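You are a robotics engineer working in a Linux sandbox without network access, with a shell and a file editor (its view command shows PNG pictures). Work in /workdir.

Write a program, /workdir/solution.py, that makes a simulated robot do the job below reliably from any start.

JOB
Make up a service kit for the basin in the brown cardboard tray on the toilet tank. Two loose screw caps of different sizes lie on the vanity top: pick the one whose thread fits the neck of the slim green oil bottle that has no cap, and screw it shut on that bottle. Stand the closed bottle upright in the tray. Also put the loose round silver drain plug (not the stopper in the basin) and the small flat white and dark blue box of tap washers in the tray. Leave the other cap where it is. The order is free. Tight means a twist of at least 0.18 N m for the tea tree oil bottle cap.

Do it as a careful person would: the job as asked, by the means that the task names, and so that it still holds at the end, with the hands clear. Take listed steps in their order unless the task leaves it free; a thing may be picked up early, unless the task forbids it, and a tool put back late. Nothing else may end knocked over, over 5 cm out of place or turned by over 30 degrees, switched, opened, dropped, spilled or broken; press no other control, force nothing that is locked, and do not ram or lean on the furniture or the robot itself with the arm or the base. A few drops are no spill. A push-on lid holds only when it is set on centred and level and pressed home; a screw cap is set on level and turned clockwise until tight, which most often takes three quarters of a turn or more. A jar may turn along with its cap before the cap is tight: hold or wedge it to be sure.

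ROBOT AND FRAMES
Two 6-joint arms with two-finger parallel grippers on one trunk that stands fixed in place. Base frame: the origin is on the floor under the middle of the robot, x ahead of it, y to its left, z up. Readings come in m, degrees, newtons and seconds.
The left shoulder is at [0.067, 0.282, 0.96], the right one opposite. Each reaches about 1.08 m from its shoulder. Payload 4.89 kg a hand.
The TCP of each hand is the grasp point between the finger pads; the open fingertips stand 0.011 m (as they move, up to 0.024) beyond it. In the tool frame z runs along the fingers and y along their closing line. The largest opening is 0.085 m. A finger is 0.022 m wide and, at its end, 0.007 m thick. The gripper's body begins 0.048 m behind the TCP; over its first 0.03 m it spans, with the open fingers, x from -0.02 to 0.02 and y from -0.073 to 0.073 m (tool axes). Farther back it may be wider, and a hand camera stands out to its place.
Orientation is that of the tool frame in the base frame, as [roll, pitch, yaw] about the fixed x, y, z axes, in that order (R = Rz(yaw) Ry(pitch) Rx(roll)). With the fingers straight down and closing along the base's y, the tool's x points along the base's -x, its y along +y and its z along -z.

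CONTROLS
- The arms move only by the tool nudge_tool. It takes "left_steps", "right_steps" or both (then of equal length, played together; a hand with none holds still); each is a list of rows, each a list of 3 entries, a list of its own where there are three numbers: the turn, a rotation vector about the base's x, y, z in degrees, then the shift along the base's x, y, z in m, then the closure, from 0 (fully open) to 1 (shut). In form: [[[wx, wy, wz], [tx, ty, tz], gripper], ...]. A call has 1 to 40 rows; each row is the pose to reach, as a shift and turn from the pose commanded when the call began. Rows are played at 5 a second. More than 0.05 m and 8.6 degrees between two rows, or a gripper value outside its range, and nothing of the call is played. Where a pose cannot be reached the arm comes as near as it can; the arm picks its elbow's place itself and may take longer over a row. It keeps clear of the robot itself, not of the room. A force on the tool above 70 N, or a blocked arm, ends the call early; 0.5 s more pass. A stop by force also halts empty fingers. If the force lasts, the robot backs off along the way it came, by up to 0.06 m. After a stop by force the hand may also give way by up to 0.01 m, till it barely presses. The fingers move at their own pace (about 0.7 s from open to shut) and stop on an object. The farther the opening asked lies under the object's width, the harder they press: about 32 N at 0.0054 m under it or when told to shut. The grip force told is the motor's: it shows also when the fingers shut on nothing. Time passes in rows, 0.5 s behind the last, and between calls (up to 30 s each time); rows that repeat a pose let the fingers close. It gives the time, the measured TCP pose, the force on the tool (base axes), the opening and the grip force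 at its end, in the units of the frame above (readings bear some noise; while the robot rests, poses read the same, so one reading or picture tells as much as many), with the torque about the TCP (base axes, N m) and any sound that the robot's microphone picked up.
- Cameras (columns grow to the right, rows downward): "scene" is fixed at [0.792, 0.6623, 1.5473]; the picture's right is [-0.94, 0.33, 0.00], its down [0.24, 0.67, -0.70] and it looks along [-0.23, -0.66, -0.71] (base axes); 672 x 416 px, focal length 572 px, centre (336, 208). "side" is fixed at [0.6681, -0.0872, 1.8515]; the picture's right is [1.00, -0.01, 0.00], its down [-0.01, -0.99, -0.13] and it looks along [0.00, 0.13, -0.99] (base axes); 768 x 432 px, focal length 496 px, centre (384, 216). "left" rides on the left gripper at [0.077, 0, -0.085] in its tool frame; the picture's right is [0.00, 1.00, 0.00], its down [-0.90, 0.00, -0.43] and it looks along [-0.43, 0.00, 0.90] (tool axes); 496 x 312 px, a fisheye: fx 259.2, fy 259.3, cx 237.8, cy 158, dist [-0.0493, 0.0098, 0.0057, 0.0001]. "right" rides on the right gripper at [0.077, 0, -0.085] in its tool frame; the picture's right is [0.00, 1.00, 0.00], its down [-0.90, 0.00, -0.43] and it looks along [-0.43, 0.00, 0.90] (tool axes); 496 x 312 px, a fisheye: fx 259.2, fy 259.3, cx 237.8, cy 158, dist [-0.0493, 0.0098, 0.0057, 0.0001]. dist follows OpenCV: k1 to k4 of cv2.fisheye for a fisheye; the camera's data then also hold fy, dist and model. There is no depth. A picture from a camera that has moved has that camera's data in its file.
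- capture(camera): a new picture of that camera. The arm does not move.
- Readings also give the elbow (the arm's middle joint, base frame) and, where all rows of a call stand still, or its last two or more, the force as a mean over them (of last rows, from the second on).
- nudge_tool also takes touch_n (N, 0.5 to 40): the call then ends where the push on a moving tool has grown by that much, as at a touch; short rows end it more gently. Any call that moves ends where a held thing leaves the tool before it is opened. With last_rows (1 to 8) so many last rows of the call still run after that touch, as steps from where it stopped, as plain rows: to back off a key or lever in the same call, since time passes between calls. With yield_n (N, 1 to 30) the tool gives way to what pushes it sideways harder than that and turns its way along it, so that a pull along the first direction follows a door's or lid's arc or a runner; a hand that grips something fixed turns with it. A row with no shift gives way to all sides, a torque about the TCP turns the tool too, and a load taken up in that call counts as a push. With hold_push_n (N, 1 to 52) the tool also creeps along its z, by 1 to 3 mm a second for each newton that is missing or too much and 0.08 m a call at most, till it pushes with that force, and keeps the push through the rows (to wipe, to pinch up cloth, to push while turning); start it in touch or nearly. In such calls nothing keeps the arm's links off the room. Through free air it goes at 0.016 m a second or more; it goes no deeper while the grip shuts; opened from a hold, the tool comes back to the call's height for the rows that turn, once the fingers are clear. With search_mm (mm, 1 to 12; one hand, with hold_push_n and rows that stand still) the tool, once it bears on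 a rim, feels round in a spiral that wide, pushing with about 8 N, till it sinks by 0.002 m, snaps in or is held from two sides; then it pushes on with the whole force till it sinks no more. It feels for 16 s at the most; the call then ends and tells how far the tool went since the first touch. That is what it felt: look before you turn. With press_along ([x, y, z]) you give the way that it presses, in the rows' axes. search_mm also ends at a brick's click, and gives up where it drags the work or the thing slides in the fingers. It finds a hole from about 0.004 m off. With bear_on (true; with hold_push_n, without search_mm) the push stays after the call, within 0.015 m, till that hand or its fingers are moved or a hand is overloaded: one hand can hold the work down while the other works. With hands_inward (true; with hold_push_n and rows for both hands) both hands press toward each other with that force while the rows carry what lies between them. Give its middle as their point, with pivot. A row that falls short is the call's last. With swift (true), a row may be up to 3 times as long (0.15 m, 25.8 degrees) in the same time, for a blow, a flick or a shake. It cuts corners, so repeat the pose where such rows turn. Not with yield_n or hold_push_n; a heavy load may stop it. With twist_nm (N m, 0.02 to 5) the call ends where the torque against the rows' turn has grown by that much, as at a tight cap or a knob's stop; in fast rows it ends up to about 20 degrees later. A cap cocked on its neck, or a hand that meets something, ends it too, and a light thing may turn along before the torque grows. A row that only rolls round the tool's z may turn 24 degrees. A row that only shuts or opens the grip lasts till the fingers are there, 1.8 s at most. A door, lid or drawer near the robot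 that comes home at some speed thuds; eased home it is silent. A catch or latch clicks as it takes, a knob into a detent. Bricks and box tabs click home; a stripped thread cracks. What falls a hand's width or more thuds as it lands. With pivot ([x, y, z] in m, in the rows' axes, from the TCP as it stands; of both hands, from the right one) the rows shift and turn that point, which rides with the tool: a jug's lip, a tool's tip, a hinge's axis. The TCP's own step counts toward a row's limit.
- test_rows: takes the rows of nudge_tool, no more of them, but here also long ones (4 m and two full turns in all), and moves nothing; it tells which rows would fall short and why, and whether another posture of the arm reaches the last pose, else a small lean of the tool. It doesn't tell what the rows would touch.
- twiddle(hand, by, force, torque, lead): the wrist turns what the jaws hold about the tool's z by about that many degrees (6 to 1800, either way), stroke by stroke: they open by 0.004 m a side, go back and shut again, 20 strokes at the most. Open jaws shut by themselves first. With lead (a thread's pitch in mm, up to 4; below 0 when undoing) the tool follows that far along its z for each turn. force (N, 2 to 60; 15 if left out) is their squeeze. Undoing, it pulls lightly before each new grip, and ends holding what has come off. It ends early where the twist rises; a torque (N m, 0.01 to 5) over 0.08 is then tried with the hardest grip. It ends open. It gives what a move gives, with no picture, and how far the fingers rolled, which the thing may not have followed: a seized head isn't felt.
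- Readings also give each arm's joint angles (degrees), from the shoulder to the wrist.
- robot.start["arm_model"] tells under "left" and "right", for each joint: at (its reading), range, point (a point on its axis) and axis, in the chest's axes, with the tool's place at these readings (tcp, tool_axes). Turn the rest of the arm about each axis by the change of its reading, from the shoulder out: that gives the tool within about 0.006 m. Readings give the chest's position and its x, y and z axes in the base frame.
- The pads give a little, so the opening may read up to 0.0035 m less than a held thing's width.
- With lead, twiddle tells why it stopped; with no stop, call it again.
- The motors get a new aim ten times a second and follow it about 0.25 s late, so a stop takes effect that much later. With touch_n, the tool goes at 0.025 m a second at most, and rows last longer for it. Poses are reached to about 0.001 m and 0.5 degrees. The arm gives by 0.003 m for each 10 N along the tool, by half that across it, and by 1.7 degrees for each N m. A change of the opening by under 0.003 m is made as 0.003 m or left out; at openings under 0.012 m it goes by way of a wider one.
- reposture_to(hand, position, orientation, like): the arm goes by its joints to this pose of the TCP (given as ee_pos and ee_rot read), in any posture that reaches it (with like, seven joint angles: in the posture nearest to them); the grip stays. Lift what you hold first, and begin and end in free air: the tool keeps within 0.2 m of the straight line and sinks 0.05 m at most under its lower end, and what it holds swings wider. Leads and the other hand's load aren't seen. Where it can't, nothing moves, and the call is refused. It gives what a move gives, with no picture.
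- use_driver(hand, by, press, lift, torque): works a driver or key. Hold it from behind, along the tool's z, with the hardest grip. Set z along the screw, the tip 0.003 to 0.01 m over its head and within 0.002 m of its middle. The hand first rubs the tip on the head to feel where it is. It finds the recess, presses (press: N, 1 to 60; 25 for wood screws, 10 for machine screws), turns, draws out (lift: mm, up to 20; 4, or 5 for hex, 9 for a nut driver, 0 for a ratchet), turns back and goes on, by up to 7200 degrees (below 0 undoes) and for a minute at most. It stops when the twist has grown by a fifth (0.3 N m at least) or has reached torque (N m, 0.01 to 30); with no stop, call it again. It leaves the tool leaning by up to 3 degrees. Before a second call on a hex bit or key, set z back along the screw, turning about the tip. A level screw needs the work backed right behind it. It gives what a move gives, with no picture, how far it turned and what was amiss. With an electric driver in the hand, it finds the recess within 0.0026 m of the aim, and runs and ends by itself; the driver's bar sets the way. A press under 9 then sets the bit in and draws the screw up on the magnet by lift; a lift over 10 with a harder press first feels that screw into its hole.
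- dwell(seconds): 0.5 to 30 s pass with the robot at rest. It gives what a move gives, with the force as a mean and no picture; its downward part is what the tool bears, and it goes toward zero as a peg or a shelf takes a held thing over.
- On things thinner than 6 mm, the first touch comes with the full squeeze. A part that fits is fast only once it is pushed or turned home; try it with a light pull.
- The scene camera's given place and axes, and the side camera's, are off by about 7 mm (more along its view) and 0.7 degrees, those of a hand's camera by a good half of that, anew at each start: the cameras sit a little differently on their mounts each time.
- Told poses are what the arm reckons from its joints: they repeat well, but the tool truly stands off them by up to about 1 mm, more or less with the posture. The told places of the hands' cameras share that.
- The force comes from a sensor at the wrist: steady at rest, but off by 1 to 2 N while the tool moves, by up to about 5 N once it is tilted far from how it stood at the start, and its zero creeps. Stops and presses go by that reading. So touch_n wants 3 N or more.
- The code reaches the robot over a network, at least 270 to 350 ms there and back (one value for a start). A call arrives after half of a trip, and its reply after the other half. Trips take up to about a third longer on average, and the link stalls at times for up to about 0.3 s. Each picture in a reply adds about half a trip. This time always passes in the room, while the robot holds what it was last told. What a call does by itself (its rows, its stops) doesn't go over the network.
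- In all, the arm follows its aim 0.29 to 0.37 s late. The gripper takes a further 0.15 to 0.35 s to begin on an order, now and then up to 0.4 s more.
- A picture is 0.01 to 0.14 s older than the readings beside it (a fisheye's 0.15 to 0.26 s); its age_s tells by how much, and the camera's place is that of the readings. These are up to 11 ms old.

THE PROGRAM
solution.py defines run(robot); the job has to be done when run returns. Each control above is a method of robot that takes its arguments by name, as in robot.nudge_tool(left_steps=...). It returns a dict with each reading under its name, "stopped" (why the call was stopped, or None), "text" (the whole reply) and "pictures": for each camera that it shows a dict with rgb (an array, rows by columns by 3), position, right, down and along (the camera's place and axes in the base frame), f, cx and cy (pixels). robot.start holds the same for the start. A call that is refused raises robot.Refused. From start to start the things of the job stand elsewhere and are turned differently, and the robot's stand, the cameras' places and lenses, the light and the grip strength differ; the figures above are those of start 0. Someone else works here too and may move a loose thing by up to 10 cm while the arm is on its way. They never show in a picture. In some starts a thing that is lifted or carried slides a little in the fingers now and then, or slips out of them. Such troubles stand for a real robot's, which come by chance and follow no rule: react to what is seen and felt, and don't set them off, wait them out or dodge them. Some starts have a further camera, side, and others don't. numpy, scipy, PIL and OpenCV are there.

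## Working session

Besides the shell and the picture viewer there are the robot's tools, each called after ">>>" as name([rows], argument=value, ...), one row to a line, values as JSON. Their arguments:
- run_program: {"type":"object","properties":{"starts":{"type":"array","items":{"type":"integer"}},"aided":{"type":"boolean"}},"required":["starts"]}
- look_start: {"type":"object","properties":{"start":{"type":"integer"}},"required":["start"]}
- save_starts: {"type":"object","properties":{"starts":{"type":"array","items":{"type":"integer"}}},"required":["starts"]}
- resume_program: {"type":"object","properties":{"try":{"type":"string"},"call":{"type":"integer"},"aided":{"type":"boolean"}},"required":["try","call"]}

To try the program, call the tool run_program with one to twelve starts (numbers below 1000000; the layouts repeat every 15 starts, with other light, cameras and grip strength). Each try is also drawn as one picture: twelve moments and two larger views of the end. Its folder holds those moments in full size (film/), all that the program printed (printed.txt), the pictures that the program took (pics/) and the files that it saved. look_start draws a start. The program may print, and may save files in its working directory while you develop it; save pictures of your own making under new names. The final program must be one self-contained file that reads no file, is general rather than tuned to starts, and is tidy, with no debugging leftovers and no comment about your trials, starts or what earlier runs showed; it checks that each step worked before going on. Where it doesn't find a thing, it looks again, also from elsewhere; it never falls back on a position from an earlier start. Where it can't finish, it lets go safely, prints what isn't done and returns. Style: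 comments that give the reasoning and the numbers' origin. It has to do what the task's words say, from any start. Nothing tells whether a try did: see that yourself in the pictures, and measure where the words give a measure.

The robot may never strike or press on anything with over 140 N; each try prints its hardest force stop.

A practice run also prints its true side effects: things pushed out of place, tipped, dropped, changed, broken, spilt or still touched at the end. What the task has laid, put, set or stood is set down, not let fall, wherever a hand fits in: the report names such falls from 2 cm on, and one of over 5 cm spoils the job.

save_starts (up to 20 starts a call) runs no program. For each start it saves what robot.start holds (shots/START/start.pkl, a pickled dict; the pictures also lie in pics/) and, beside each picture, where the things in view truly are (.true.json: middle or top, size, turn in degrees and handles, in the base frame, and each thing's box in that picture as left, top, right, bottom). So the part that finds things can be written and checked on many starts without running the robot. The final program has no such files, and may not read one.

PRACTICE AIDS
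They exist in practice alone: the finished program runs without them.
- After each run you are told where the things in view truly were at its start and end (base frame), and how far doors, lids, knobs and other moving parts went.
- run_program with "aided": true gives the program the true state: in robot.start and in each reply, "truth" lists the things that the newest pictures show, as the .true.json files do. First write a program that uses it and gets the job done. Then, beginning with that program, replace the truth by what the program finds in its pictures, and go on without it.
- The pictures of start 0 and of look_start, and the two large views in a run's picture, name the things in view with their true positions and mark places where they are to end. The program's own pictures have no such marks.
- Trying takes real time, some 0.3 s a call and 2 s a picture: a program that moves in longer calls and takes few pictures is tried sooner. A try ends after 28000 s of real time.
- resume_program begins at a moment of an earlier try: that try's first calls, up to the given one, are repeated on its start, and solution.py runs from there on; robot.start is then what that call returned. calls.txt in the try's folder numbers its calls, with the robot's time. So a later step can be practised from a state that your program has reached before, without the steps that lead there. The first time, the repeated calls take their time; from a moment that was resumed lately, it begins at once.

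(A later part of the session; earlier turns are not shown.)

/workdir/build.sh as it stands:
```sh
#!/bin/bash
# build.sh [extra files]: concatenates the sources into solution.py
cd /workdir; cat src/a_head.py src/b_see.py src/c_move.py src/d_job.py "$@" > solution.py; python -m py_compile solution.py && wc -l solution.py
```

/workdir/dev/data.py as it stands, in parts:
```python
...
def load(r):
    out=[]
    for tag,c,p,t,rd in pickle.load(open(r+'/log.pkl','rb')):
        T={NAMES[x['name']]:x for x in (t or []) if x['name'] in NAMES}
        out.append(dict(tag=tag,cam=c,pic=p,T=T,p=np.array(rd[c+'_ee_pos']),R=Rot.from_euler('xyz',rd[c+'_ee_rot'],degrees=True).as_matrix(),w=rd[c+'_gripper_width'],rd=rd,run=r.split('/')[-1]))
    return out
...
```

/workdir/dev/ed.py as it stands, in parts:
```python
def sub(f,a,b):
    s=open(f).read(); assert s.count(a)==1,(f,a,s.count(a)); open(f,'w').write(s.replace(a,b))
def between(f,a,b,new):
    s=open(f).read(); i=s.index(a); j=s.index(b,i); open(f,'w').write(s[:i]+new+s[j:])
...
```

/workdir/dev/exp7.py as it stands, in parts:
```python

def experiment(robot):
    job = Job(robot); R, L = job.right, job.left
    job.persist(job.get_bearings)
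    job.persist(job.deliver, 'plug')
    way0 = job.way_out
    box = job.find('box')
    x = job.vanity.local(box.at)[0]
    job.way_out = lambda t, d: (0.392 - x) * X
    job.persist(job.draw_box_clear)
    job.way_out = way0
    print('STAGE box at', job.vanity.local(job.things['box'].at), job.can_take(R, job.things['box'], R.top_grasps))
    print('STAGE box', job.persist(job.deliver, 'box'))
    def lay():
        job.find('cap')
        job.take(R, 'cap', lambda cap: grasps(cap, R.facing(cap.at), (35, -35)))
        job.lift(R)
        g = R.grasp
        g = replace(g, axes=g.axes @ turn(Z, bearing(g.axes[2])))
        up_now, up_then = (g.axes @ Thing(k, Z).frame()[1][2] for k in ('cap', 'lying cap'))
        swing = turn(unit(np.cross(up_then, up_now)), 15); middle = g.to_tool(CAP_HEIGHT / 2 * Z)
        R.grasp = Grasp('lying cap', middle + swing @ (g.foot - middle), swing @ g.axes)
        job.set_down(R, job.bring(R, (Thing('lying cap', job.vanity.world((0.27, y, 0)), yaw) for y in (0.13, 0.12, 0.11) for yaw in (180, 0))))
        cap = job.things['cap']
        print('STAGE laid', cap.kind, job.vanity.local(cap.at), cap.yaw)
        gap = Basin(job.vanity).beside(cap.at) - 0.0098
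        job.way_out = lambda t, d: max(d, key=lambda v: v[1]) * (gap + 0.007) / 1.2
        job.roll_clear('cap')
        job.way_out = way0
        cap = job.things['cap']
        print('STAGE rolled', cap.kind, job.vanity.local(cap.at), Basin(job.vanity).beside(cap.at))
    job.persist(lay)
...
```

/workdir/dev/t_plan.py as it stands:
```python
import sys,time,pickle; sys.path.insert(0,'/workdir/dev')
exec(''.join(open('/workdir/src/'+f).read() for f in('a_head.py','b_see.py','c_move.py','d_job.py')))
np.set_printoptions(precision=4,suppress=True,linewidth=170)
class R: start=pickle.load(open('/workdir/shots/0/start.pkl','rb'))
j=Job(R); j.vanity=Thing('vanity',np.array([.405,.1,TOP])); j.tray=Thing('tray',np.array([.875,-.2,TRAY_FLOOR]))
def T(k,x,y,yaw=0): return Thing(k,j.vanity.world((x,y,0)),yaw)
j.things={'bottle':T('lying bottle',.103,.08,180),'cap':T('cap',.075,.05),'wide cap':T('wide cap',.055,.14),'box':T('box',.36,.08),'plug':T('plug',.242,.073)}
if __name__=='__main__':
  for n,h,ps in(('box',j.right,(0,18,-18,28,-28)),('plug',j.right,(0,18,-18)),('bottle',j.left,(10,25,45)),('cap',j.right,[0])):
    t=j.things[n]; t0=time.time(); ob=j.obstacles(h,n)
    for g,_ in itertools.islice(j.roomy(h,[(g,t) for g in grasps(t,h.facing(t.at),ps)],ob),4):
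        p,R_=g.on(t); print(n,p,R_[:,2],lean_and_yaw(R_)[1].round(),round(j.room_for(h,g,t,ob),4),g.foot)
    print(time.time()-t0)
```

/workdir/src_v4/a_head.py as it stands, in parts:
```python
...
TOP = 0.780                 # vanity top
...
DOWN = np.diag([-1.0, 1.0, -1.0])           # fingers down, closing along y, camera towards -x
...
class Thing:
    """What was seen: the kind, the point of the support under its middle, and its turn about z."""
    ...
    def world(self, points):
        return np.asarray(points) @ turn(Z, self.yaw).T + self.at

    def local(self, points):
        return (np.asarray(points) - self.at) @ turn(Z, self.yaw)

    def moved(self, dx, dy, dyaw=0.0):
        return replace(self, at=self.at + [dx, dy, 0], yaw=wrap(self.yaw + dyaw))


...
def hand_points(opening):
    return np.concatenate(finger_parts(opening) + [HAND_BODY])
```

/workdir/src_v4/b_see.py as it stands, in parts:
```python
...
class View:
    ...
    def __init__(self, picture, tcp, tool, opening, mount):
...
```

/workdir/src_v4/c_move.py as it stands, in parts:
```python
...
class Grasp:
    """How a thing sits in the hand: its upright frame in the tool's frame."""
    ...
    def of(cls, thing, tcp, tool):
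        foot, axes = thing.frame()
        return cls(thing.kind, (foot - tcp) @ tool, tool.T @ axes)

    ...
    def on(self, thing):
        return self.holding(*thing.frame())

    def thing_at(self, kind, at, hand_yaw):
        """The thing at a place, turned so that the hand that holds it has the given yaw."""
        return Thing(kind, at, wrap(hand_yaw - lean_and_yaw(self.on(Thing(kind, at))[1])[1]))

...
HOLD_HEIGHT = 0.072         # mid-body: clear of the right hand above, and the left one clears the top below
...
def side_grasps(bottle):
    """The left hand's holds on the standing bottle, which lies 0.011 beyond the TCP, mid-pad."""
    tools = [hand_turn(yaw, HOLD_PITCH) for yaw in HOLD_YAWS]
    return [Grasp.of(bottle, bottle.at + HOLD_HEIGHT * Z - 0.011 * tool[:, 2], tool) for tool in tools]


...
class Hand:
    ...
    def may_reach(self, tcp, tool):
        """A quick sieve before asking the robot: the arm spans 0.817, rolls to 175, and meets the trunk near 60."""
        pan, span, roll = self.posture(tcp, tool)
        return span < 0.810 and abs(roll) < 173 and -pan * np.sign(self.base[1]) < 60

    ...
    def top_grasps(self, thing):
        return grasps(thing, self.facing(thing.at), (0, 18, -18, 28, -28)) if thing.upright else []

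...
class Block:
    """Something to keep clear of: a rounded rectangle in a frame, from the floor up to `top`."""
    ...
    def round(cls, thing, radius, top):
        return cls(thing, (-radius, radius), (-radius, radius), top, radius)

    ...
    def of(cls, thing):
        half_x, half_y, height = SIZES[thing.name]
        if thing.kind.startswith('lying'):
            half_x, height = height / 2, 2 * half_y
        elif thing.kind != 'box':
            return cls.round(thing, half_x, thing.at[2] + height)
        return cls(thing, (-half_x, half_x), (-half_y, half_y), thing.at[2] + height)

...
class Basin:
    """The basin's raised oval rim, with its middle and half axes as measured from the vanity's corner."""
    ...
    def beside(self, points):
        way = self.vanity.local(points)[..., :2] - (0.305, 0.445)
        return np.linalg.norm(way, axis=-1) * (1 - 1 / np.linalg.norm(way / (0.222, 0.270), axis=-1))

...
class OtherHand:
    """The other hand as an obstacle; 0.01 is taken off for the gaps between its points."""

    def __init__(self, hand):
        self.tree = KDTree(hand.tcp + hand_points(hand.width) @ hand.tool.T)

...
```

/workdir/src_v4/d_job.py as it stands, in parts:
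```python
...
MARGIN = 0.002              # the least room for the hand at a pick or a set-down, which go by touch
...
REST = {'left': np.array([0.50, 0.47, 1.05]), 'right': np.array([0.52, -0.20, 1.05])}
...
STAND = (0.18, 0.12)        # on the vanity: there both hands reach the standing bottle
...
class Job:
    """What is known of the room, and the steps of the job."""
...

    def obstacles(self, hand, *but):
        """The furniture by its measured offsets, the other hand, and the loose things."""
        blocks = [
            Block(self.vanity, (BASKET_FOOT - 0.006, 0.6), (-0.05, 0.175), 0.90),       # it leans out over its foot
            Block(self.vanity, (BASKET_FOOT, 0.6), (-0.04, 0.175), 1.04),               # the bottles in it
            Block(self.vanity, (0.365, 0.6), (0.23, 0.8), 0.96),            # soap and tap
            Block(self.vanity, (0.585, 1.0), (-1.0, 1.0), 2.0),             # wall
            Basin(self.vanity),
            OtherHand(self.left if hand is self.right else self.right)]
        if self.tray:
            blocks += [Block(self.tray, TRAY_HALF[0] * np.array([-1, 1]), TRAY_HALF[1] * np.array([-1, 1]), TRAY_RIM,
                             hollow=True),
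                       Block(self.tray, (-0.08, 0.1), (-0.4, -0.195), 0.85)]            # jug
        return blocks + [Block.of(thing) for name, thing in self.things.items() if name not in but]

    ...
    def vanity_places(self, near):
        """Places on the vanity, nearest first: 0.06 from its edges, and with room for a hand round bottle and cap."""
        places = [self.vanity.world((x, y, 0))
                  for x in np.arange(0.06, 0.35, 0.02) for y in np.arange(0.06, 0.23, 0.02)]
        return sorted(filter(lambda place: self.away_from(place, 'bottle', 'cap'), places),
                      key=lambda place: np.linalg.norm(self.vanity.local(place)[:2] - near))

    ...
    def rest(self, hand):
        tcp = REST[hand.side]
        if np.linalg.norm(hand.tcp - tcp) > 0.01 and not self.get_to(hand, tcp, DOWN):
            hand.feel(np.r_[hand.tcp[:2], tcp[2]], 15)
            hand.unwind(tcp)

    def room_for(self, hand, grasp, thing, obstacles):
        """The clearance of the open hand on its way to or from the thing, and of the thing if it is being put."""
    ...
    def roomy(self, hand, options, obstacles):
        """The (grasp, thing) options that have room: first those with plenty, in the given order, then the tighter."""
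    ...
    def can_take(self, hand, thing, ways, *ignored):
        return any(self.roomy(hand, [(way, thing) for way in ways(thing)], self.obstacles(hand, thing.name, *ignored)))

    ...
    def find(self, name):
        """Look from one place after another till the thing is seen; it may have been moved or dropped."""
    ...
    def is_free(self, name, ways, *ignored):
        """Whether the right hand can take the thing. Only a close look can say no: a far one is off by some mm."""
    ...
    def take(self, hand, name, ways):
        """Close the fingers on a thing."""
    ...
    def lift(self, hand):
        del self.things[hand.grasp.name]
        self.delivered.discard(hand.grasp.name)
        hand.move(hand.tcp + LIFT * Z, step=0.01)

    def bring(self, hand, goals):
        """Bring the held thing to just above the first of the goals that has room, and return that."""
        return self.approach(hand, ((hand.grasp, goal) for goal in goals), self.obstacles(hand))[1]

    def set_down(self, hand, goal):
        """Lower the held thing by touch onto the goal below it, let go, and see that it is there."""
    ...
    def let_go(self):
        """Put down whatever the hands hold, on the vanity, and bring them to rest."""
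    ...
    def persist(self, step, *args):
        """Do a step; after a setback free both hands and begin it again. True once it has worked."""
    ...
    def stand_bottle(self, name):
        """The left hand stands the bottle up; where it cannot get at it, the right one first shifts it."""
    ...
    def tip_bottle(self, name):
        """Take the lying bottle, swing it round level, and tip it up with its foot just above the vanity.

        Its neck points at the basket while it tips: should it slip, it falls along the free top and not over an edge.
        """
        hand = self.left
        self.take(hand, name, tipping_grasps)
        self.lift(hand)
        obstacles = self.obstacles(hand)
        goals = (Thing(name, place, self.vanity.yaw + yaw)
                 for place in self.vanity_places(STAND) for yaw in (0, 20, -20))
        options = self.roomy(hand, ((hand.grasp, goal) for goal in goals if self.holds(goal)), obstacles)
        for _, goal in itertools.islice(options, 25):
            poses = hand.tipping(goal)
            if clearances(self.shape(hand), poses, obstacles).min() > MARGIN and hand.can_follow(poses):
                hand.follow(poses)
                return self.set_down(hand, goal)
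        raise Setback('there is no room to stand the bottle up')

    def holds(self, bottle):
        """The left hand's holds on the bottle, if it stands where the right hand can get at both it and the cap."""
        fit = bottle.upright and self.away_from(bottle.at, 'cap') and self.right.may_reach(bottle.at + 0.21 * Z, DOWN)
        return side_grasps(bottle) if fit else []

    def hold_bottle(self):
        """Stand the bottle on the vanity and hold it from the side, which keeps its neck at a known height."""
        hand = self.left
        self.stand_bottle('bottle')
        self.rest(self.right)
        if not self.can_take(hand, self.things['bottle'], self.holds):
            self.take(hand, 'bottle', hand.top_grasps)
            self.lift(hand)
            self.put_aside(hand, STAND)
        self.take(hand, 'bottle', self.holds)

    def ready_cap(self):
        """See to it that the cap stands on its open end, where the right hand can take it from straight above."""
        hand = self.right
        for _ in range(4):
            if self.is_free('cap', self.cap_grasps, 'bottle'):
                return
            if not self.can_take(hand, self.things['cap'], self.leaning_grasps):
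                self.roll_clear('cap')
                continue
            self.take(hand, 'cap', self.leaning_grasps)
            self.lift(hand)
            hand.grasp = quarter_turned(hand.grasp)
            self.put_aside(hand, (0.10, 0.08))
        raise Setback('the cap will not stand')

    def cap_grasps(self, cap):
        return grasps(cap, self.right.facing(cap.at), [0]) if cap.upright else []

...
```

```bash
cd /workdir/dev && python - <<'E'
from ed import *
sub(C,'''    def __init__(self, hand):
        self.tree = KDTree(hand.tcp + hand_points(hand.width) @ hand.tool.T)''','''    def __init__(self, tcp, tool, opening):
        self.tree = KDTree(tcp + hand_points(opening) @ tool.T)''')
sub(D,'''    def obstacles(self, hand, *but):
        """The furniture by its measured offsets, the other hand, and the loose things."""
''','''    def obstacles(self, hand, *but):
        other = self.left if hand is self.right else self.right
        return self.surroundings(*but) + [OtherHand(other.tcp, other.tool, other.width)]

    def surroundings(self, *but):
        """The furniture by its measured offsets, and the loose things."""
''')
sub(D,'''            Basin(self.vanity),
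            OtherHand(self.left if hand is self.right else self.right)]''','''            Basin(self.vanity)]''')
between(D,'    def holds(self, bottle):','    def ready_cap(self):','''    def holds(self, bottle):
        """The left hand's holds on the standing bottle that leave the right hand room at both it and the cap."""
        if not (bottle.upright and self.right.may_reach(bottle.at + 0.21 * Z, DOWN)):
            return
        cap = self.things.get('cap')
        for hold in side_grasps(bottle):
            obstacles = self.surroundings(bottle.name, 'cap')
            if self.room_for(self.left, hold, bottle, obstacles) > MARGIN:
                obstacles += [Block.of(bottle), OtherHand(*hold.on(bottle), hold.width)]
                # The cap's place is known to a few mm only, so ask for more than the least room.
                if not cap or any(self.room_for(self.right, way, cap, obstacles) > 2 * MARGIN
                                  for way in self.cap_grasps(cap)):
                    yield hold

    def stands(self, name):
        """The places where the bottle can be held to be capped, nearest to the usual one first."""
        return (place for place in self.vanity_places(STAND) if any(self.holds(Thing(name, place))))

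    def hold_bottle(self):
        """Stand the bottle on the vanity and hold it from the side, which keeps its neck at a known height."""
        hand = self.left
        self.stand_bottle('bottle')
        self.rest(self.right)
        if not self.can_take(hand, self.things['bottle'], self.holds):
            self.take(hand, 'bottle', lambda bottle: side_grasps(bottle) + hand.top_grasps(bottle))
            self.lift(hand)
            self.set_down(hand, self.bring(hand, (hand.grasp.thing_at('bottle', place, yaw)
                                                  for place in self.stands('bottle') for yaw in (75, 0, -45))))
        self.take(hand, 'bottle', self.holds)

''')
sub(D,'''        goals = (Thing(name, place, self.vanity.yaw + yaw)
                 for place in self.vanity_places(STAND) for yaw in (0, 20, -20))
        options = self.roomy(hand, ((hand.grasp, goal) for goal in goals if self.holds(goal)), obstacles)
        for _, goal in itertools.islice(options, 25):''','''        goals = (Thing(name, place, self.vanity.yaw + yaw) for place in self.stands(name) for yaw in (0, 20, -20))
        for _, goal in itertools.islice(self.roomy(hand, ((hand.grasp, goal) for goal in goals), obstacles), 25):''')
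sub(C,'''    return [Grasp.of(bottle, bottle.at + HOLD_HEIGHT * Z - 0.011 * tool[:, 2], tool) for tool in tools]''','''    return [Grasp.of(bottle, bottle.at + HOLD_HEIGHT * Z - 0.011 * tool[:, 2], tool)
            for tool in tools if bottle.upright]''')
E
cat ed.py; cat > t_hold.py <<'E'
exec(open('/workdir/dev/t_plan.py').read().split("if __name__")[0])
from multiprocessing import Pool
j.things={'wide cap':T('wide cap',.055,.14)}
j.left.readings['left_ee_pos']=list(REST['left']); j.right.readings['right_ee_pos']=list(REST['right'])
def f(a):
    x,y,vx,vy=a
    j.vanity=Thing('vanity',np.array([vx,vy,TOP])); j.things={'wide cap':T('wide cap',.055,.14)}
    cap=T('cap',x,y); j.things['cap']=cap
    if Basin(j.vanity).beside(cap.at)<0.01: return '   .   '
    if not j.can_take(j.right,cap,j.cap_grasps): return '  cap  '
    p=next(j.stands('bottle'),None)
    if p is None: return ' NONE  '
    l=j.vanity.local(p); return '%3d,%-3d'%(round(l[0]*100),round(l[1]*100))
import os; print(os.cpu_count())
for vx,vy in((.405,.1),(.355,.15),(.405,.05)):
  print(vx,vy)
  with Pool(8) as P:
    for y in np.arange(.26,.0,-.03):
        print('%.2f'%y,' '.join(P.map(f,[(x,y,vx,vy) for x in np.arange(.03,.42,.03)])),flush=True)
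E
time OMP_NUM_THREADS=1 timeout 550 python t_hold.py
```

```text
def sub(f,a,b):
    s=open(f).read(); assert s.count(a)==1,(f,a,s.count(a)); open(f,'w').write(s.replace(a,b))
def between(f,a,b,new):
    s=open(f).read(); i=s.index(a); j=s.index(b,i); open(f,'w').write(s[:i]+new+s[j:])
A,B,C,D=('/workdir/src/'+n for n in('a_head.py','b_see.py','c_move.py','d_job.py'))
2
0.405 0.1
0.26  18,12    cap     cap     cap      .       .       .       .       .       .       .       .       .       .   
0.23  18,12   18,12   18,12   22,12   NONE      .       .       .       .       .       .       .       .       .   
0.20  18,12   18,12   18,12   22,14   26,6     8,22     .       .       .       .       .       .       .      cap  
0.17  18,12   18,12   20,12   22,12   28,8    10,20   10,16   10,12     .       .       .      cap     cap     cap  
0.14  18,12   NONE    20,12   22,12   26,10   10,18   12,16   14,16   16,14    cap     cap     cap     cap     cap  
0.11  18,12   18,12   18,12   20,12   24,12   14,18   14,16   16,14   16,12   18,12    cap     cap     cap     cap  
0.08  18,12   18,12   18,12   20,12   22,12   18,16   14,12   16,12   18,12   18,12   18,12    cap     cap     cap  
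0.05  18,12   18,12   18,12   18,12   20,12   18,14   16,12   18,12   18,12   18,12   18,12   18,12    cap     cap  
0.02  18,12   18,12   18,12   18,12   18,12   18,12   18,12   18,12   18,12   18,12   18,12   18,12    cap     cap  
0.355 0.15
0.26   cap    18,12    cap     cap      .       .       .       .       .       .       .       .       .       .   
0.23  18,12   18,12    cap     cap     cap      .       .       .       .       .       .       .       .       .   
0.20  18,12   18,12   18,12    cap     cap     cap      .       .       .       .       .       .       .      cap  
0.17  18,12   18,12   18,12   22,12   28,8    10,20    8,12   12,16     .       .       .      cap     cap     cap  
0.14  18,12   NONE    18,12   22,12   26,10   10,18   14,18   14,16   16,14    cap     cap     cap     cap     cap  
0.11  18,12   18,12   18,12   20,12   24,12   14,18   14,16   16,14   16,12   18,12    cap     cap     cap     cap  
0.08  18,12   18,12   18,12   20,12   22,12   18,16   14,12   16,12   18,12   18,12   18,12    cap     cap     cap  
0.05  18,12   18,12   18,12   18,12   20,12   18,14   16,12   18,12   18,12   18,12   18,12   18,12    cap     cap  
0.02  18,12   18,12   18,12   18,12   18,12   18,12   18,12   18,12   18,12   18,12   18,12   18,12    cap     cap  
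0.405 0.05
0.26  18,12   18,12   18,12   22,12     .       .       .       .       .       .       .       .       .       .   
0.23  18,12   18,12   18,12   22,12   NONE      .       .       .       .       .       .       .       .       .   
0.20  18,12   18,12   18,12   22,10   26,6     8,22     .       .       .       .       .       .       .      cap  
0.17  18,12   18,12   20,12   22,12   26,14   10,20   10,16   10,12     .       .       .      cap     cap     cap  
0.14  18,12   NONE    20,12   22,12   24,16   12,20   12,16   14,16   16,14   18,12   18,12    cap     cap     cap  
0.11  18,12   18,12   18,12   20,12   22,16   14,18   14,16   16,14   16,12   18,12   18,12   18,12    cap     cap  
0.08  18,12   18,12   18,12   20,12   22,12   18,16   14,12   16,12   18,12   18,12   18,12   18,12    cap     cap  
0.05  18,12   18,12   18,12   18,12   20,12   18,14   16,12   18,12   18,12   18,12   18,12   18,12    cap     cap  
0.02  18,12   18,12   18,12   18,12   18,12   18,12   18,12   18,12   18,12   18,12   18,12   18,12    cap     cap  
real	3m51.795s
user	6m11.354s
sys	0m0.193s
```

```bash
cd /workdir/dev && python - <<'E'
from ed import *
sub(D,'''        """The places where the bottle can be held to be capped, nearest to the usual one first."""
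        return (place for place in self.vanity_places(STAND) if any(self.holds(Thing(name, place))))
''','''        """The bottle at each place where it can be held to be capped, nearest to the usual one first."""
        bottles = (Thing(name, place, self.vanity.yaw) for place in self.vanity_places(STAND))
        return (bottle for bottle in bottles if any(self.holds(bottle)))
''')
sub(D,'''(hand.grasp.thing_at('bottle', place, yaw)
                                                  for place in self.stands('bottle') for yaw in (75, 0, -45))))''','''(hand.grasp.thing_at('bottle', stand.at, yaw)
                                                  for stand in self.stands('bottle') for yaw in (75, 0, -45))))''')
sub(D,'''(Thing(name, place, self.vanity.yaw + yaw) for place in self.stands(name) for yaw in (0, 20, -20))''','''(stand.moved(0, 0, yaw) for stand in self.stands(name) for yaw in (0, 20, -20))''')
sub(D,'''        """See to it that the cap stands on its open end, where the right hand can take it from straight above."""
        hand = self.right
        for _ in range(4):
            if self.is_free('cap', self.cap_grasps, 'bottle'):''','''        """See to it that the cap stands on its open end, where the right hand can take it from straight above."""
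        hand = self.right
        for _ in range(4):
            if self.is_free('cap', self.cap_grasps, 'bottle') and any(self.stands('bottle')):''')
import pickle
keys={}
for n in range(20):
    try: s=pickle.load(open(f'/workdir/shots/{n}/start.pkl','rb'))
    except Exception as e: continue
    keys[n]=tuple(round(float(v),3) for v in s['right_ee_pos'])
print(keys)
plans={0:(False,(0.24,0.12)),1:(True,(0.11,0.17)),2:(False,(0.15,0.15)),3:(True,(0.25,0.13)),4:(False,(0.18,0.17))}
open('exp8.py','w').write('''
def experiment(robot):
    plans=%r
    key=min(plans,key=lambda k: np.linalg.norm(np.array(k)-robot.start['right_ee_pos']))
    stand_first,(cx,cy)=plans[key]
    print('STAGE plan',stand_first,cx,cy)
    job = Job(robot); R, L = job.right, job.left
    job.persist(job.get_bearings)
    job.persist(job.deliver, 'plug')
    def stage():
        job.find('cap')
        if stand_first:
            job.stand_bottle('bottle'); job.rest(L)
        job.take(R, 'cap', job.cap_grasps)
        job.lift(R)
        job.set_down(R, job.bring(R, (R.grasp.thing_at('cap', job.vanity.world((cx+dx, cy+dy, 0)), yaw) for dx,dy in ((0,0),(0.01,0),(-0.01,0),(0.02,0),(-0.02,0),(0,-0.01)) for yaw in range(-150,151,30))))
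        print('STAGE cap at', job.vanity.local(job.things['cap'].at))
    job.persist(stage)
    if job.persist(job.close_bottle):
        print('STAGE closed at', job.vanity.local(job.things['closed bottle'].at))
        print('STAGE delivered', job.persist(job.deliver, 'closed bottle'))
    job.let_go()
'''%{keys[n]:p for n,p in plans.items()})
E
cd .. && ./build.sh dev/tail.py dev/exp8.py; cat dev/tail.py | head -80
```

```text
{0: (0.546, -0.125, 1.048), 1: (0.661, -0.231, 1.012), 2: (0.584, -0.256, 1.028), 3: (0.633, -0.137, 1.027), 4: (0.52, -0.209, 1.028), 5: (0.636, -0.125, 1.038), 6: (0.631, -0.158, 1.042), 7: (0.545, -0.131, 1.059), 8: (0.541, -0.148, 1.084), 9: (0.66, -0.185, 0.991), 10: (0.536, -0.165, 1.057), 11: (0.686, -0.326, 1.012), 12: (0.615, -0.17, 1.044), 13: (0.664, -0.248, 1.028), 14: (0.542, -0.145, 1.035), 15: (0.664, -0.148, 1.0), 16: (0.552, -0.091, 1.072), 17: (0.539, -0.155, 1.066), 18: (0.55, -0.106, 1.064), 19: (0.536, -0.165, 1.005)}
1612 solution.py


# ---- development logger ----
import pickle, sys, time, traceback, io
NAMES = {'tea tree oil bottle': 'bot', 'tea tree oil bottle cap': 'cap', 'plug': 'plug', 'tap washer box': 'box', 'bulb tray': 'tray', 'mouthwash bottle cap': 'wcap'}
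class Spy:
    def __init__(s, r):
        s._r = r; s.start = r.start; s.Refused = r.Refused; s.hist = []; s.log = []; s.T = {}; s.rd = dict(r.start); s.n = 0; s.out = open('out.txt', 'w')
        s.upd(r.start, 'start', {}, '')
    def upd(s, x, n, k, tag):
        cur = {NAMES[t['name']]: t for t in x.get('truth', []) if t['name'] in NAMES}; s.T.update(cur)
        lite = {a: v for a, v in x.items() if a not in ('pictures', 'truth')}
        s.hist.append((n, cur, lite, tag)); s.rd.update(lite); s.rd.pop('pictures', None)
        if n == 'capture':
            c = k['camera']; s.log.append((tag, c, x['pictures'][c], x.get('truth'), dict(s.rd)))
            s.say(f'pic#{len(s.log)-1} {c} {tag}')
        elif n == 'test_rows':
            if 'every row' not in x['text']: s.say('test ' + x['text'][:160])
        elif n == 'nudge_tool':
            h = 'left' if 'left_steps' in k else 'right'; rows = k[h + '_steps']
            s.say(f"{h[0]} {tag} n{len(rows)} {[a for a in k if 'steps' not in a] or ''} p{x[h+'_ee_pos']} r{x[h+'_ee_rot']} w{x[h+'_gripper_width']} F{x[h+'_wrist_force']} Tz{x[h+'_wrist_torque'][2]} j{x[h+'_joint angles'][-1]} {(x['stopped'] or '')[:90]}")
    def say(s, t): s.out.write(f"[{s.n}] {s.rd.get('time_s')} {t}\n"); s.out.flush()
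    def __getattr__(s, n):
        def f(**k):
            st = [fr.name for fr in traceback.extract_stack()[:-1]]
            tag = '/'.join(a for a in st[st.index('_run') + 1 if '_run' in st else 0:] if a not in ('persist', 'play', 'follow', 'look', 'run', 'w', '<listcomp>', '<module>', '_run_module_as_main', '_run_code', 'move', 'close_bottle', 'get_bearings', 'pick', 'deliver'))[-30:]
            s.n += 1; x = getattr(s._r, n)(**k); s.upd(x, n, k, tag); return x
        return f
_run = run
def run(robot):
    spy = Spy(robot); g = globals(); real_print = print
    def p(*a): real_print(f'[{spy.n}]', *a); spy.say('PRINT ' + ' '.join(map(str, a)))
    g['print'] = p
    spot0, seen0, refine0, twist0 = spot, grasp_seen, refine, Job.twist
    key = {'bottle': 'bot', 'closed bottle': 'bot', 'wide cap': 'wcap'}
    def err(t):
        tr = spy.T.get(key.get(t.name, t.name))
        return '' if not tr else f" err{np.round(1000*(t.at-tr.get('centre', tr.get('top')))[:2],1).tolist()}"
    def spot1(view, kinds, *a, **k):
        t = spot0(view, kinds, *a, **k)
        spy.say(f'   spot {kinds[0]}: ' + ('None' if t is None else f'{t.kind} {np.round(t.at,4).tolist()} {t.yaw:.0f} q{np.round(refine0(view,t)[1:],2).tolist()}' + err(t))); return t
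    def refine1(view, thing, *a):
        r = refine0(view, thing, *a)
        if sys._getframe(1).f_code.co_name not in ('<genexpr>', 'spot'): spy.say(f'   refine {thing.kind} d{np.round(1000*(r[0].at-thing.at)[:2],1).tolist()} yaw{r[0].yaw:.1f} q{np.round(r[1:],2).tolist()}' + err(r[0]))
        return r
    def seen1(view, grasp, *a):
        r = seen0(view, grasp, *a); n = r[0]; tr = spy.T.get(key.get(n.name, n.name)); h = SIZES[n.name][2] if n.name != 'closed bottle' else BOTTLE_LENGTH
        e = '' if not tr else f" true mid{np.round(1000*(tr['centre']-view.tcp)@view.tool,1).tolist()} tilt{tr.get('tilt')}"
        spy.say(f"   held {n.name} q{r[1]:.2f} mid{np.round(1000*n.to_tool(h/2*Z),1).tolist()} was{np.round(1000*grasp.to_tool(h/2*Z),1).tolist()} swing{rotation_between(grasp.axes,n.axes)[1]:.1f}" + e); return r
    def twist1(self, *a):
        r = twist0(self, *a); spy.say(f'   twist {r:.3f}'); return r
    mount0 = mount_error
    def mount1(v):
        r = mount0(v); spy.say(f'   mount {np.round(1000*r[0],1).tolist()} q{r[1]:.2f}'); return r
    g.update(mount_error=mount1, spot=spot1, grasp_seen=seen1, refine=refine1); Job.twist = twist1
    t0 = time.process_time()
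    try:
        g.get('experiment', _run)(spy)
    except Exception:
        spy.say(traceback.format_exc()); raise
    finally:
        spy.say(f'cpu {time.process_time()-t0:.0f}')
        pickle.dump(spy.log, open('log.pkl', 'wb')); pickle.dump([h[:3] for h in spy.hist], open('hist.pkl', 'wb'))
```

>>> run_program(starts=[0,1,2,3,4], aided=true)

```text
start 0: the program ran to its end; ended at 357 s after 192 calls; force stops 0; side effects: none; picture: runs/031_start0/film.png
truly, at the start (base frame, m): tea tree oil bottle middle [0.508, 0.18, 0.794], turned -90.0 degrees; plug middle [0.647, 0.173, 0.793], turned 110.0 degrees; bulb tray top [0.875, -0.2, 0.723], turned -90.0 degrees; tap washer box middle [0.765, 0.18, 0.792], turned -90.0 degrees; mouthwash bottle cap middle [0.46, 0.24, 0.79], turned -90.0 degrees; tea tree oil bottle cap middle [0.48, 0.15, 0.79], turned -90.0 degrees; nail remover bottle cap middle [0.856, 0.181, 0.906], turned -90.0 degrees; serum bottle cap middle [0.887, 0.178, 0.947], turned -90.0 degrees; face wash tube middle [0.863, 0.242, 0.869], turned -98.0 degrees; body mist can cap middle [0.926, 0.255, 1.011], turned -110.0 degrees; body mist can button middle [0.926, 0.255, 1.011], slid to -0.0 (shut 0.0, open 0.003); body mist can cap middle [0.928, 0.212, 1.006], turned -110.0 degrees; body mist can button middle [0.928, 0.212, 1.009], slid to -0.0 (shut 0.0, open 0.003); nail remover bottle middle [0.856, 0.181, 0.847], turned -90.0 degrees; soap dispenser pump middle [0.919, 0.358, 0.925], slid to -0.0 (shut 0.0, open 0.014); argan oil bottle cap middle [0.866, 0.092, 0.941], turned -90.0 degrees
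truly, at the end (base frame, m): tea tree oil bottle middle [0.857, -0.207, 0.796], turned -172.0 degrees; plug middle [0.878, -0.286, 0.737], turned 72.0 degrees; bulb tray top [0.875, -0.2, 0.723], turned -90.0 degrees; tap washer box middle [0.765, 0.18, 0.792], turned -90.0 degrees; mouthwash bottle cap middle [0.46, 0.24, 0.79], turned -90.0 degrees; tea tree oil bottle cap middle [0.857, -0.207, 0.864], turned -119.0 degrees; right tip-out tray middle [0.457, 0.339, 0.649], turned to -0.0 degrees (shut 0.0, open 42.0); basin cold tap middle [0.882, 0.472, 0.847], turned to 0.0 degrees (shut 0.0, open 80.0); basin stopper middle [0.675, 0.54, 0.66], slid to 0.0 (shut 0.0, open 0.01)
truly, parts that move: body mist can button slides from 0 (shut) to 3 (open) mm: -0 at the start, -0 to -0 on the way, -0 at the end; soap dispenser pump slides from 0 (shut) to 14 (open) mm: -0 at the start, -0 to -0 on the way, -0 at the end; right tip-out tray turns from 0 (shut) to 42 (open) degrees: -0 at the start, -0 to -0 on the way, -0 at the end; basin cold tap turns from 0 (shut) to 80 (open) degrees: 0 at the start, 0 to 0 on the way, 0 at the end; basin stopper slides from 0 (shut) to 10 (open) mm: 0 at the start, 0 to 0 on the way, 0 at the end; flush lever turns from 0 (shut) to 35 (open) degrees: -0 at the start, -0 to -0 on the way, -0 at the end; face wash tube flip lid turns from 0 (shut) to 150 (open) degrees: -0 at the start, -0 to -0 on the way, -0 at the end
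[0] STAGE plan False 0.24 0.12
[43] Setback: the cap is not where it should be.
[52] Setback: the cap is not where it should be.
[61] Setback: the cap is not where it should be.
[70] Setback: the cap is not where it should be.
[79] Setback: the cap is not where it should be.
[88] Setback: the cap is not where it should be.
[97] Setback: the cap is not where it should be.
[174] STAGE closed at [0.17810923 0.11939737 0.        ]
[188] STAGE delivered True

start 1: the program ran to its end; ended at 288 s after 154 calls; force stops 0; side effects: none; picture: runs/031_start1/film.png
truly, at the start (base frame, m): tea tree oil bottle middle [0.508, 0.18, 0.794], turned -90.0 degrees; plug middle [0.66, 0.242, 0.793], turned 125.0 degrees; bulb tray top [0.875, -0.2, 0.723], turned -90.0 degrees; tap washer box middle [0.765, 0.18, 0.792], turned -90.0 degrees; mouthwash bottle cap middle [0.46, 0.24, 0.79], turned -90.0 degrees; tea tree oil bottle cap middle [0.48, 0.15, 0.79], turned -90.0 degrees; bulb tray middle [0.875, -0.2, 0.737], turned -90.0 degrees; toilet tank lid middle [0.876, -0.293, 0.698], turned -90.0 degrees; argan oil bottle cap middle [0.866, 0.092, 0.941], turned -90.0 degrees; aloe gel bottle cap middle [0.902, 0.081, 0.967], turned -90.0 degrees; flush lever middle [0.766, -0.111, 0.64], turned to -0.0 degrees (shut 0.0, open 35.0); argan oil bottle middle [0.866, 0.092, 0.872], turned -90.0 degrees; nail remover bottle cap middle [0.856, 0.181, 0.906], turned -90.0 degrees; bath jug middle [0.886, -0.477, 0.782], turned 145.0 degrees; aloe gel bottle middle [0.902, 0.081, 0.88], turned -90.0 degrees; face wash tube middle [0.863, 0.242, 0.869], turned -98.0 degrees
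truly, at the end (base frame, m): tea tree oil bottle middle [0.858, -0.209, 0.796], turned -99.0 degrees; plug middle [0.876, -0.288, 0.737], turned 86.0 degrees; bulb tray top [0.875, -0.2, 0.723], turned -90.0 degrees; tap washer box middle [0.765, 0.18, 0.792], turned -90.0 degrees; mouthwash bottle cap middle [0.46, 0.24, 0.79], turned -90.0 degrees; tea tree oil bottle cap middle [0.858, -0.209, 0.864], turned 9.0 degrees; right tip-out tray middle [0.457, 0.339, 0.649], turned to -0.0 degrees (shut 0.0, open 42.0); basin cold tap middle [0.882, 0.472, 0.847], turned to 0.0 degrees (shut 0.0, open 80.0); basin stopper middle [0.675, 0.54, 0.66], slid to 0.0 (shut 0.0, open 0.01)
truly, parts that move: flush lever turns from 0 (shut) to 35 (open) degrees: -0 at the start, -0 to -0 on the way, -0 at the end; basin cold tap turns from 0 (shut) to 80 (open) degrees: 0 at the start, 0 to 0 on the way, 0 at the end; basin stopper slides from 0 (shut) to 10 (open) mm: 0 at the start, 0 to 0 on the way, 0 at the end; body mist can button slides from 0 (shut) to 3 (open) mm: -0 at the start, -0 to -0 on the way, -0 at the end; face wash tube flip lid turns from 0 (shut) to 150 (open) degrees: -0 at the start, -0 to -0 on the way, -0 at the end; soap dispenser pump slides from 0 (shut) to 14 (open) mm: -0 at the start, -0 to -0 on the way, -0 at the end; right tip-out tray turns from 0 (shut) to 42 (open) degrees: -0 at the start, -0 to -0 on the way, -0 at the end
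[0] STAGE plan True 0.11 0.17
[79] STAGE cap at [0.11014609 0.17060968 0.        ]
[136] STAGE closed at [0.22109191 0.12009031 0.        ]
[150] STAGE delivered True

start 2: the program ran to its end; ended at 294 s after 150 calls; force stops 0; side effects: none; picture: runs/031_start2/film.png
truly, at the start (base frame, m): tea tree oil bottle middle [0.458, 0.13, 0.794], turned -90.0 degrees; plug middle [0.596, 0.092, 0.793], turned -34.0 degrees; bulb tray top [0.825, -0.25, 0.723], turned -90.0 degrees; tap washer box middle [0.715, 0.13, 0.792], turned -90.0 degrees; soap dispenser pump middle [0.869, 0.308, 0.925], slid to -0.0 (shut 0.0, open 0.014); basin cold tap middle [0.832, 0.422, 0.847], turned to 0.0 degrees (shut 0.0, open 80.0); body mist can button middle [0.876, 0.205, 1.011], slid to -0.0 (shut 0.0, open 0.003); body mist can cap middle [0.876, 0.205, 1.011], turned -110.0 degrees; pop-up drain rod middle [0.858, 0.49, 0.864], slid to -0.0 (shut 0.0, open 0.03); face wash tube middle [0.813, 0.192, 0.869], turned -98.0 degrees; soap dispenser middle [0.872, 0.298, 0.841], turned -160.0 degrees; body mist can middle [0.876, 0.205, 0.893], turned -110.0 degrees; nail remover bottle cap middle [0.806, 0.131, 0.906], turned -90.0 degrees; body mist can button middle [0.878, 0.162, 1.009], slid to -0.0 (shut 0.0, open 0.003); body mist can cap middle [0.878, 0.162, 1.006], turned -110.0 degrees; serum bottle cap middle [0.837, 0.128, 0.947], turned -90.0 degrees
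truly, at the end (base frame, m): tea tree oil bottle middle [0.808, -0.259, 0.796], turned 153.0 degrees; plug middle [0.827, -0.338, 0.737], turned -68.0 degrees; bulb tray top [0.825, -0.25, 0.723], turned -90.0 degrees; tap washer box middle [0.715, 0.13, 0.792], turned -90.0 degrees; tea tree oil bottle cap middle [0.808, -0.259, 0.864], turned -57.0 degrees; mouthwash bottle cap middle [0.41, 0.19, 0.79], turned -90.0 degrees; basin cold tap middle [0.832, 0.422, 0.847], turned to 0.0 degrees (shut 0.0, open 80.0); argan oil bottle cap middle [0.816, 0.042, 0.941], turned -90.0 degrees; basin hot tap middle [0.832, 0.558, 0.847], turned to 0.0 degrees (shut 0.0, open 80.0); pop-up drain rod middle [0.858, 0.49, 0.864], slid to -0.0 (shut 0.0, open 0.03); basin stopper middle [0.625, 0.49, 0.66], slid to 0.0 (shut 0.0, open 0.01); aloe gel bottle cap middle [0.852, 0.031, 0.967], turned -90.0 degrees; body spray middle [0.678, 0.816, 0.904], turned -94.0 degrees; soap dispenser pump middle [0.869, 0.308, 0.925], slid to -0.0 (shut 0.0, open 0.014); toothbrush middle [0.781, 0.736, 0.865], turned -124.0 degrees; argan oil bottle middle [0.816, 0.042, 0.872], turned -90.0 degrees
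truly, parts that move: soap dispenser pump slides from 0 (shut) to 14 (open) mm: -0 at the start, -0 to -0 on the way, -0 at the end; basin cold tap turns from 0 (shut) to 80 (open) degrees: 0 at the start, 0 to 0 on the way, 0 at the end; body mist can button slides from 0 (shut) to 3 (open) mm: -0 at the start, -0 to -0 on the way, -0 at the end; pop-up drain rod slides from 0 (shut) to 30 (open) mm: -0 at the start, -0 to -0 on the way, -0 at the end; basin hot tap turns from 0 (shut) to 80 (open) degrees: 0 at the start, 0 to 0 on the way, 0 at the end; basin stopper slides from 0 (shut) to 10 (open) mm: 0 at the start, 0 to 0 on the way, 0 at the end; flush lever turns from 0 (shut) to 35 (open) degrees: -0 at the start, -0 to -0 on the way, -0 at the end; face wash tube flip lid turns from 0 (shut) to 150 (open) degrees: -0 at the start, -0 to -0 on the way, -0 at the end
[0] STAGE plan False 0.15 0.15
[43] Setback: the cap is not where it should be.
[64] STAGE cap at [0.15024174 0.15001818 0.        ]
[88] Setback: there is no room for the left hand.
[132] STAGE closed at [0.09550659 0.2210105  0.        ]
[146] STAGE delivered True

start 3: the program ran to its end; ended at 305 s after 165 calls; force stops 0; side effects: none; picture: runs/031_start3/film.png
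truly, at the start (base frame, m): tea tree oil bottle middle [0.508, 0.18, 0.794], turned -90.0 degrees; plug middle [0.652, 0.206, 0.793], turned -93.0 degrees; bulb tray top [0.875, -0.2, 0.723], turned -90.0 degrees; tap washer box middle [0.758, 0.139, 0.792], turned -120.0 degrees; soap dispenser pump middle [0.919, 0.358, 0.925], slid to -0.0 (shut 0.0, open 0.014); nail remover bottle cap middle [0.856, 0.181, 0.906], turned -90.0 degrees; body mist can cap middle [0.926, 0.255, 1.011], turned -110.0 degrees; body mist can button middle [0.926, 0.255, 1.011], slid to -0.0 (shut 0.0, open 0.003); face wash tube middle [0.863, 0.242, 0.869], turned -98.0 degrees; serum bottle cap middle [0.887, 0.178, 0.947], turned -90.0 degrees; mouthwash bottle cap middle [0.46, 0.24, 0.79], turned -90.0 degrees; body mist can cap middle [0.928, 0.212, 1.006], turned -110.0 degrees; body mist can button middle [0.928, 0.212, 1.009], slid to -0.0 (shut 0.0, open 0.003); basin cold tap middle [0.882, 0.472, 0.847], turned to 0.0 degrees (shut 0.0, open 80.0); argan oil bottle cap middle [0.866, 0.092, 0.941], turned -90.0 degrees; nail remover bottle middle [0.856, 0.181, 0.847], turned -90.0 degrees
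truly, at the end (base frame, m): tea tree oil bottle middle [0.858, -0.206, 0.796], turned -86.0 degrees; plug middle [0.878, -0.286, 0.737], turned -131.0 degrees; bulb tray top [0.875, -0.2, 0.723], turned -90.0 degrees; tap washer box middle [0.758, 0.139, 0.792], turned -120.0 degrees; mouthwash bottle cap middle [0.46, 0.24, 0.79], turned -90.0 degrees; tea tree oil bottle cap middle [0.858, -0.206, 0.864], turned -58.0 degrees; right tip-out tray middle [0.457, 0.339, 0.649], turned to -0.0 degrees (shut 0.0, open 42.0); basin cold tap middle [0.882, 0.472, 0.847], turned to 0.0 degrees (shut 0.0, open 80.0); basin stopper middle [0.675, 0.54, 0.66], slid to 0.0 (shut 0.0, open 0.01)
truly, parts that move: soap dispenser pump slides from 0 (shut) to 14 (open) mm: -0 at the start, -0 to -0 on the way, -0 at the end; body mist can button slides from 0 (shut) to 3 (open) mm: -0 at the start, -0 to -0 on the way, -0 at the end; basin cold tap turns from 0 (shut) to 80 (open) degrees: 0 at the start, 0 to 0 on the way, 0 at the end; flush lever turns from 0 (shut) to 35 (open) degrees: -0 at the start, -0 to -0 on the way, -0 at the end; basin stopper slides from 0 (shut) to 10 (open) mm: 0 at the start, 0 to 0 on the way, 0 at the end; face wash tube flip lid turns from 0 (shut) to 150 (open) degrees: -0 at the start, -0 to -0 on the way, -0 at the end; right tip-out tray turns from 0 (shut) to 42 (open) degrees: -0 at the start, -0 to -0 on the way, -0 at the end
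[0] STAGE plan True 0.25 0.13
[79] STAGE cap at [0.26033651 0.1289276  0.        ]
[147] STAGE closed at [0.15916409 0.13958559 0.        ]
[161] STAGE delivered True

start 4: the program ran to its end; ended at 360 s after 176 calls; force stops 0; side effects: none; picture: runs/031_start4/film.png
truly, at the start (base frame, m): tea tree oil bottle middle [0.508, 0.13, 0.794], turned -90.0 degrees; plug middle [0.636, 0.107, 0.793], turned -164.0 degrees; bulb tray top [0.875, -0.25, 0.723], turned -90.0 degrees; tap washer box middle [0.765, 0.13, 0.792], turned -90.0 degrees; mouthwash bottle cap middle [0.46, 0.19, 0.79], turned -90.0 degrees; nail remover bottle cap middle [0.856, 0.131, 0.906], turned -90.0 degrees; soap dispenser pump middle [0.919, 0.308, 0.925], slid to -0.0 (shut 0.0, open 0.014); body mist can cap middle [0.926, 0.205, 1.011], turned -110.0 degrees; body mist can button middle [0.926, 0.205, 1.011], slid to -0.0 (shut 0.0, open 0.003); face wash tube middle [0.863, 0.192, 0.869], turned -98.0 degrees; serum bottle cap middle [0.887, 0.128, 0.947], turned -90.0 degrees; body mist can cap middle [0.928, 0.162, 1.006], turned -110.0 degrees; body mist can button middle [0.928, 0.162, 1.009], slid to -0.0 (shut 0.0, open 0.003); tea tree oil bottle cap middle [0.48, 0.1, 0.79], turned -90.0 degrees; basin cold tap middle [0.882, 0.422, 0.847], turned to 0.0 degrees (shut 0.0, open 80.0); nail remover bottle middle [0.856, 0.131, 0.847], turned -90.0 degrees
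truly, at the end (base frame, m): tea tree oil bottle middle [0.856, -0.256, 0.796], turned 130.0 degrees; plug middle [0.877, -0.337, 0.737], turned 164.0 degrees; bulb tray top [0.875, -0.25, 0.723], turned -90.0 degrees; tap washer box middle [0.765, 0.13, 0.792], turned -90.0 degrees; mouthwash bottle cap middle [0.46, 0.19, 0.79], turned -90.0 degrees; tea tree oil bottle cap middle [0.856, -0.256, 0.864], turned 16.0 degrees; basin stopper middle [0.675, 0.49, 0.66], slid to 0.0 (shut 0.0, open 0.01); argan oil bottle cap middle [0.866, 0.042, 0.941], turned -90.0 degrees; basin cold tap middle [0.882, 0.422, 0.847], turned to 0.0 degrees (shut 0.0, open 80.0); toiletry caddy middle [0.615, 0.834, 0.852], turned -93.0 degrees; basin hot tap middle [0.882, 0.558, 0.847], turned to 0.0 degrees (shut 0.0, open 80.0); right tip-out tray middle [0.457, 0.289, 0.649], turned to -0.0 degrees (shut 0.0, open 42.0); pop-up drain rod middle [0.908, 0.49, 0.864], slid to -0.0 (shut 0.0, open 0.03)
truly, parts that move: soap dispenser pump slides from 0 (shut) to 14 (open) mm: -0 at the start, -0 to -0 on the way, -0 at the end; body mist can button slides from 0 (shut) to 3 (open) mm: -0 at the start, -0 to -0 on the way, -0 at the end; basin cold tap turns from 0 (shut) to 80 (open) degrees: 0 at the start, 0 to 0 on the way, 0 at the end; basin stopper slides from 0 (shut) to 10 (open) mm: 0 at the start, 0 to 0 on the way, 0 at the end; basin hot tap turns from 0 (shut) to 80 (open) degrees: 0 at the start, 0 to 0 on the way, 0 at the end; right tip-out tray turns from 0 (shut) to 42 (open) degrees: -0 at the start, -0 to -0 on the way, -0 at the end; pop-up drain rod slides from 0 (shut) to 30 (open) mm: -0 at the start, -0 to -0 on the way, -0 at the end; flush lever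 turns from 0 (shut) to 35 (open) degrees: -0 at the start, -0 to -0 on the way, -0 at the end
[0] STAGE plan False 0.18 0.17
[40] Setback: there is no room for the right hand.
[46] Setback: there is no room for the right hand.
[55] Setback: the cap is not where it should be.
[64] Setback: the cap is not where it should be.
[85] STAGE cap at [0.18140233 0.1700733  0.        ]
[97] Setback: the bottle slipped out.
[158] STAGE closed at [0.10210515 0.19936245 0.        ]
[172] STAGE delivered True
```

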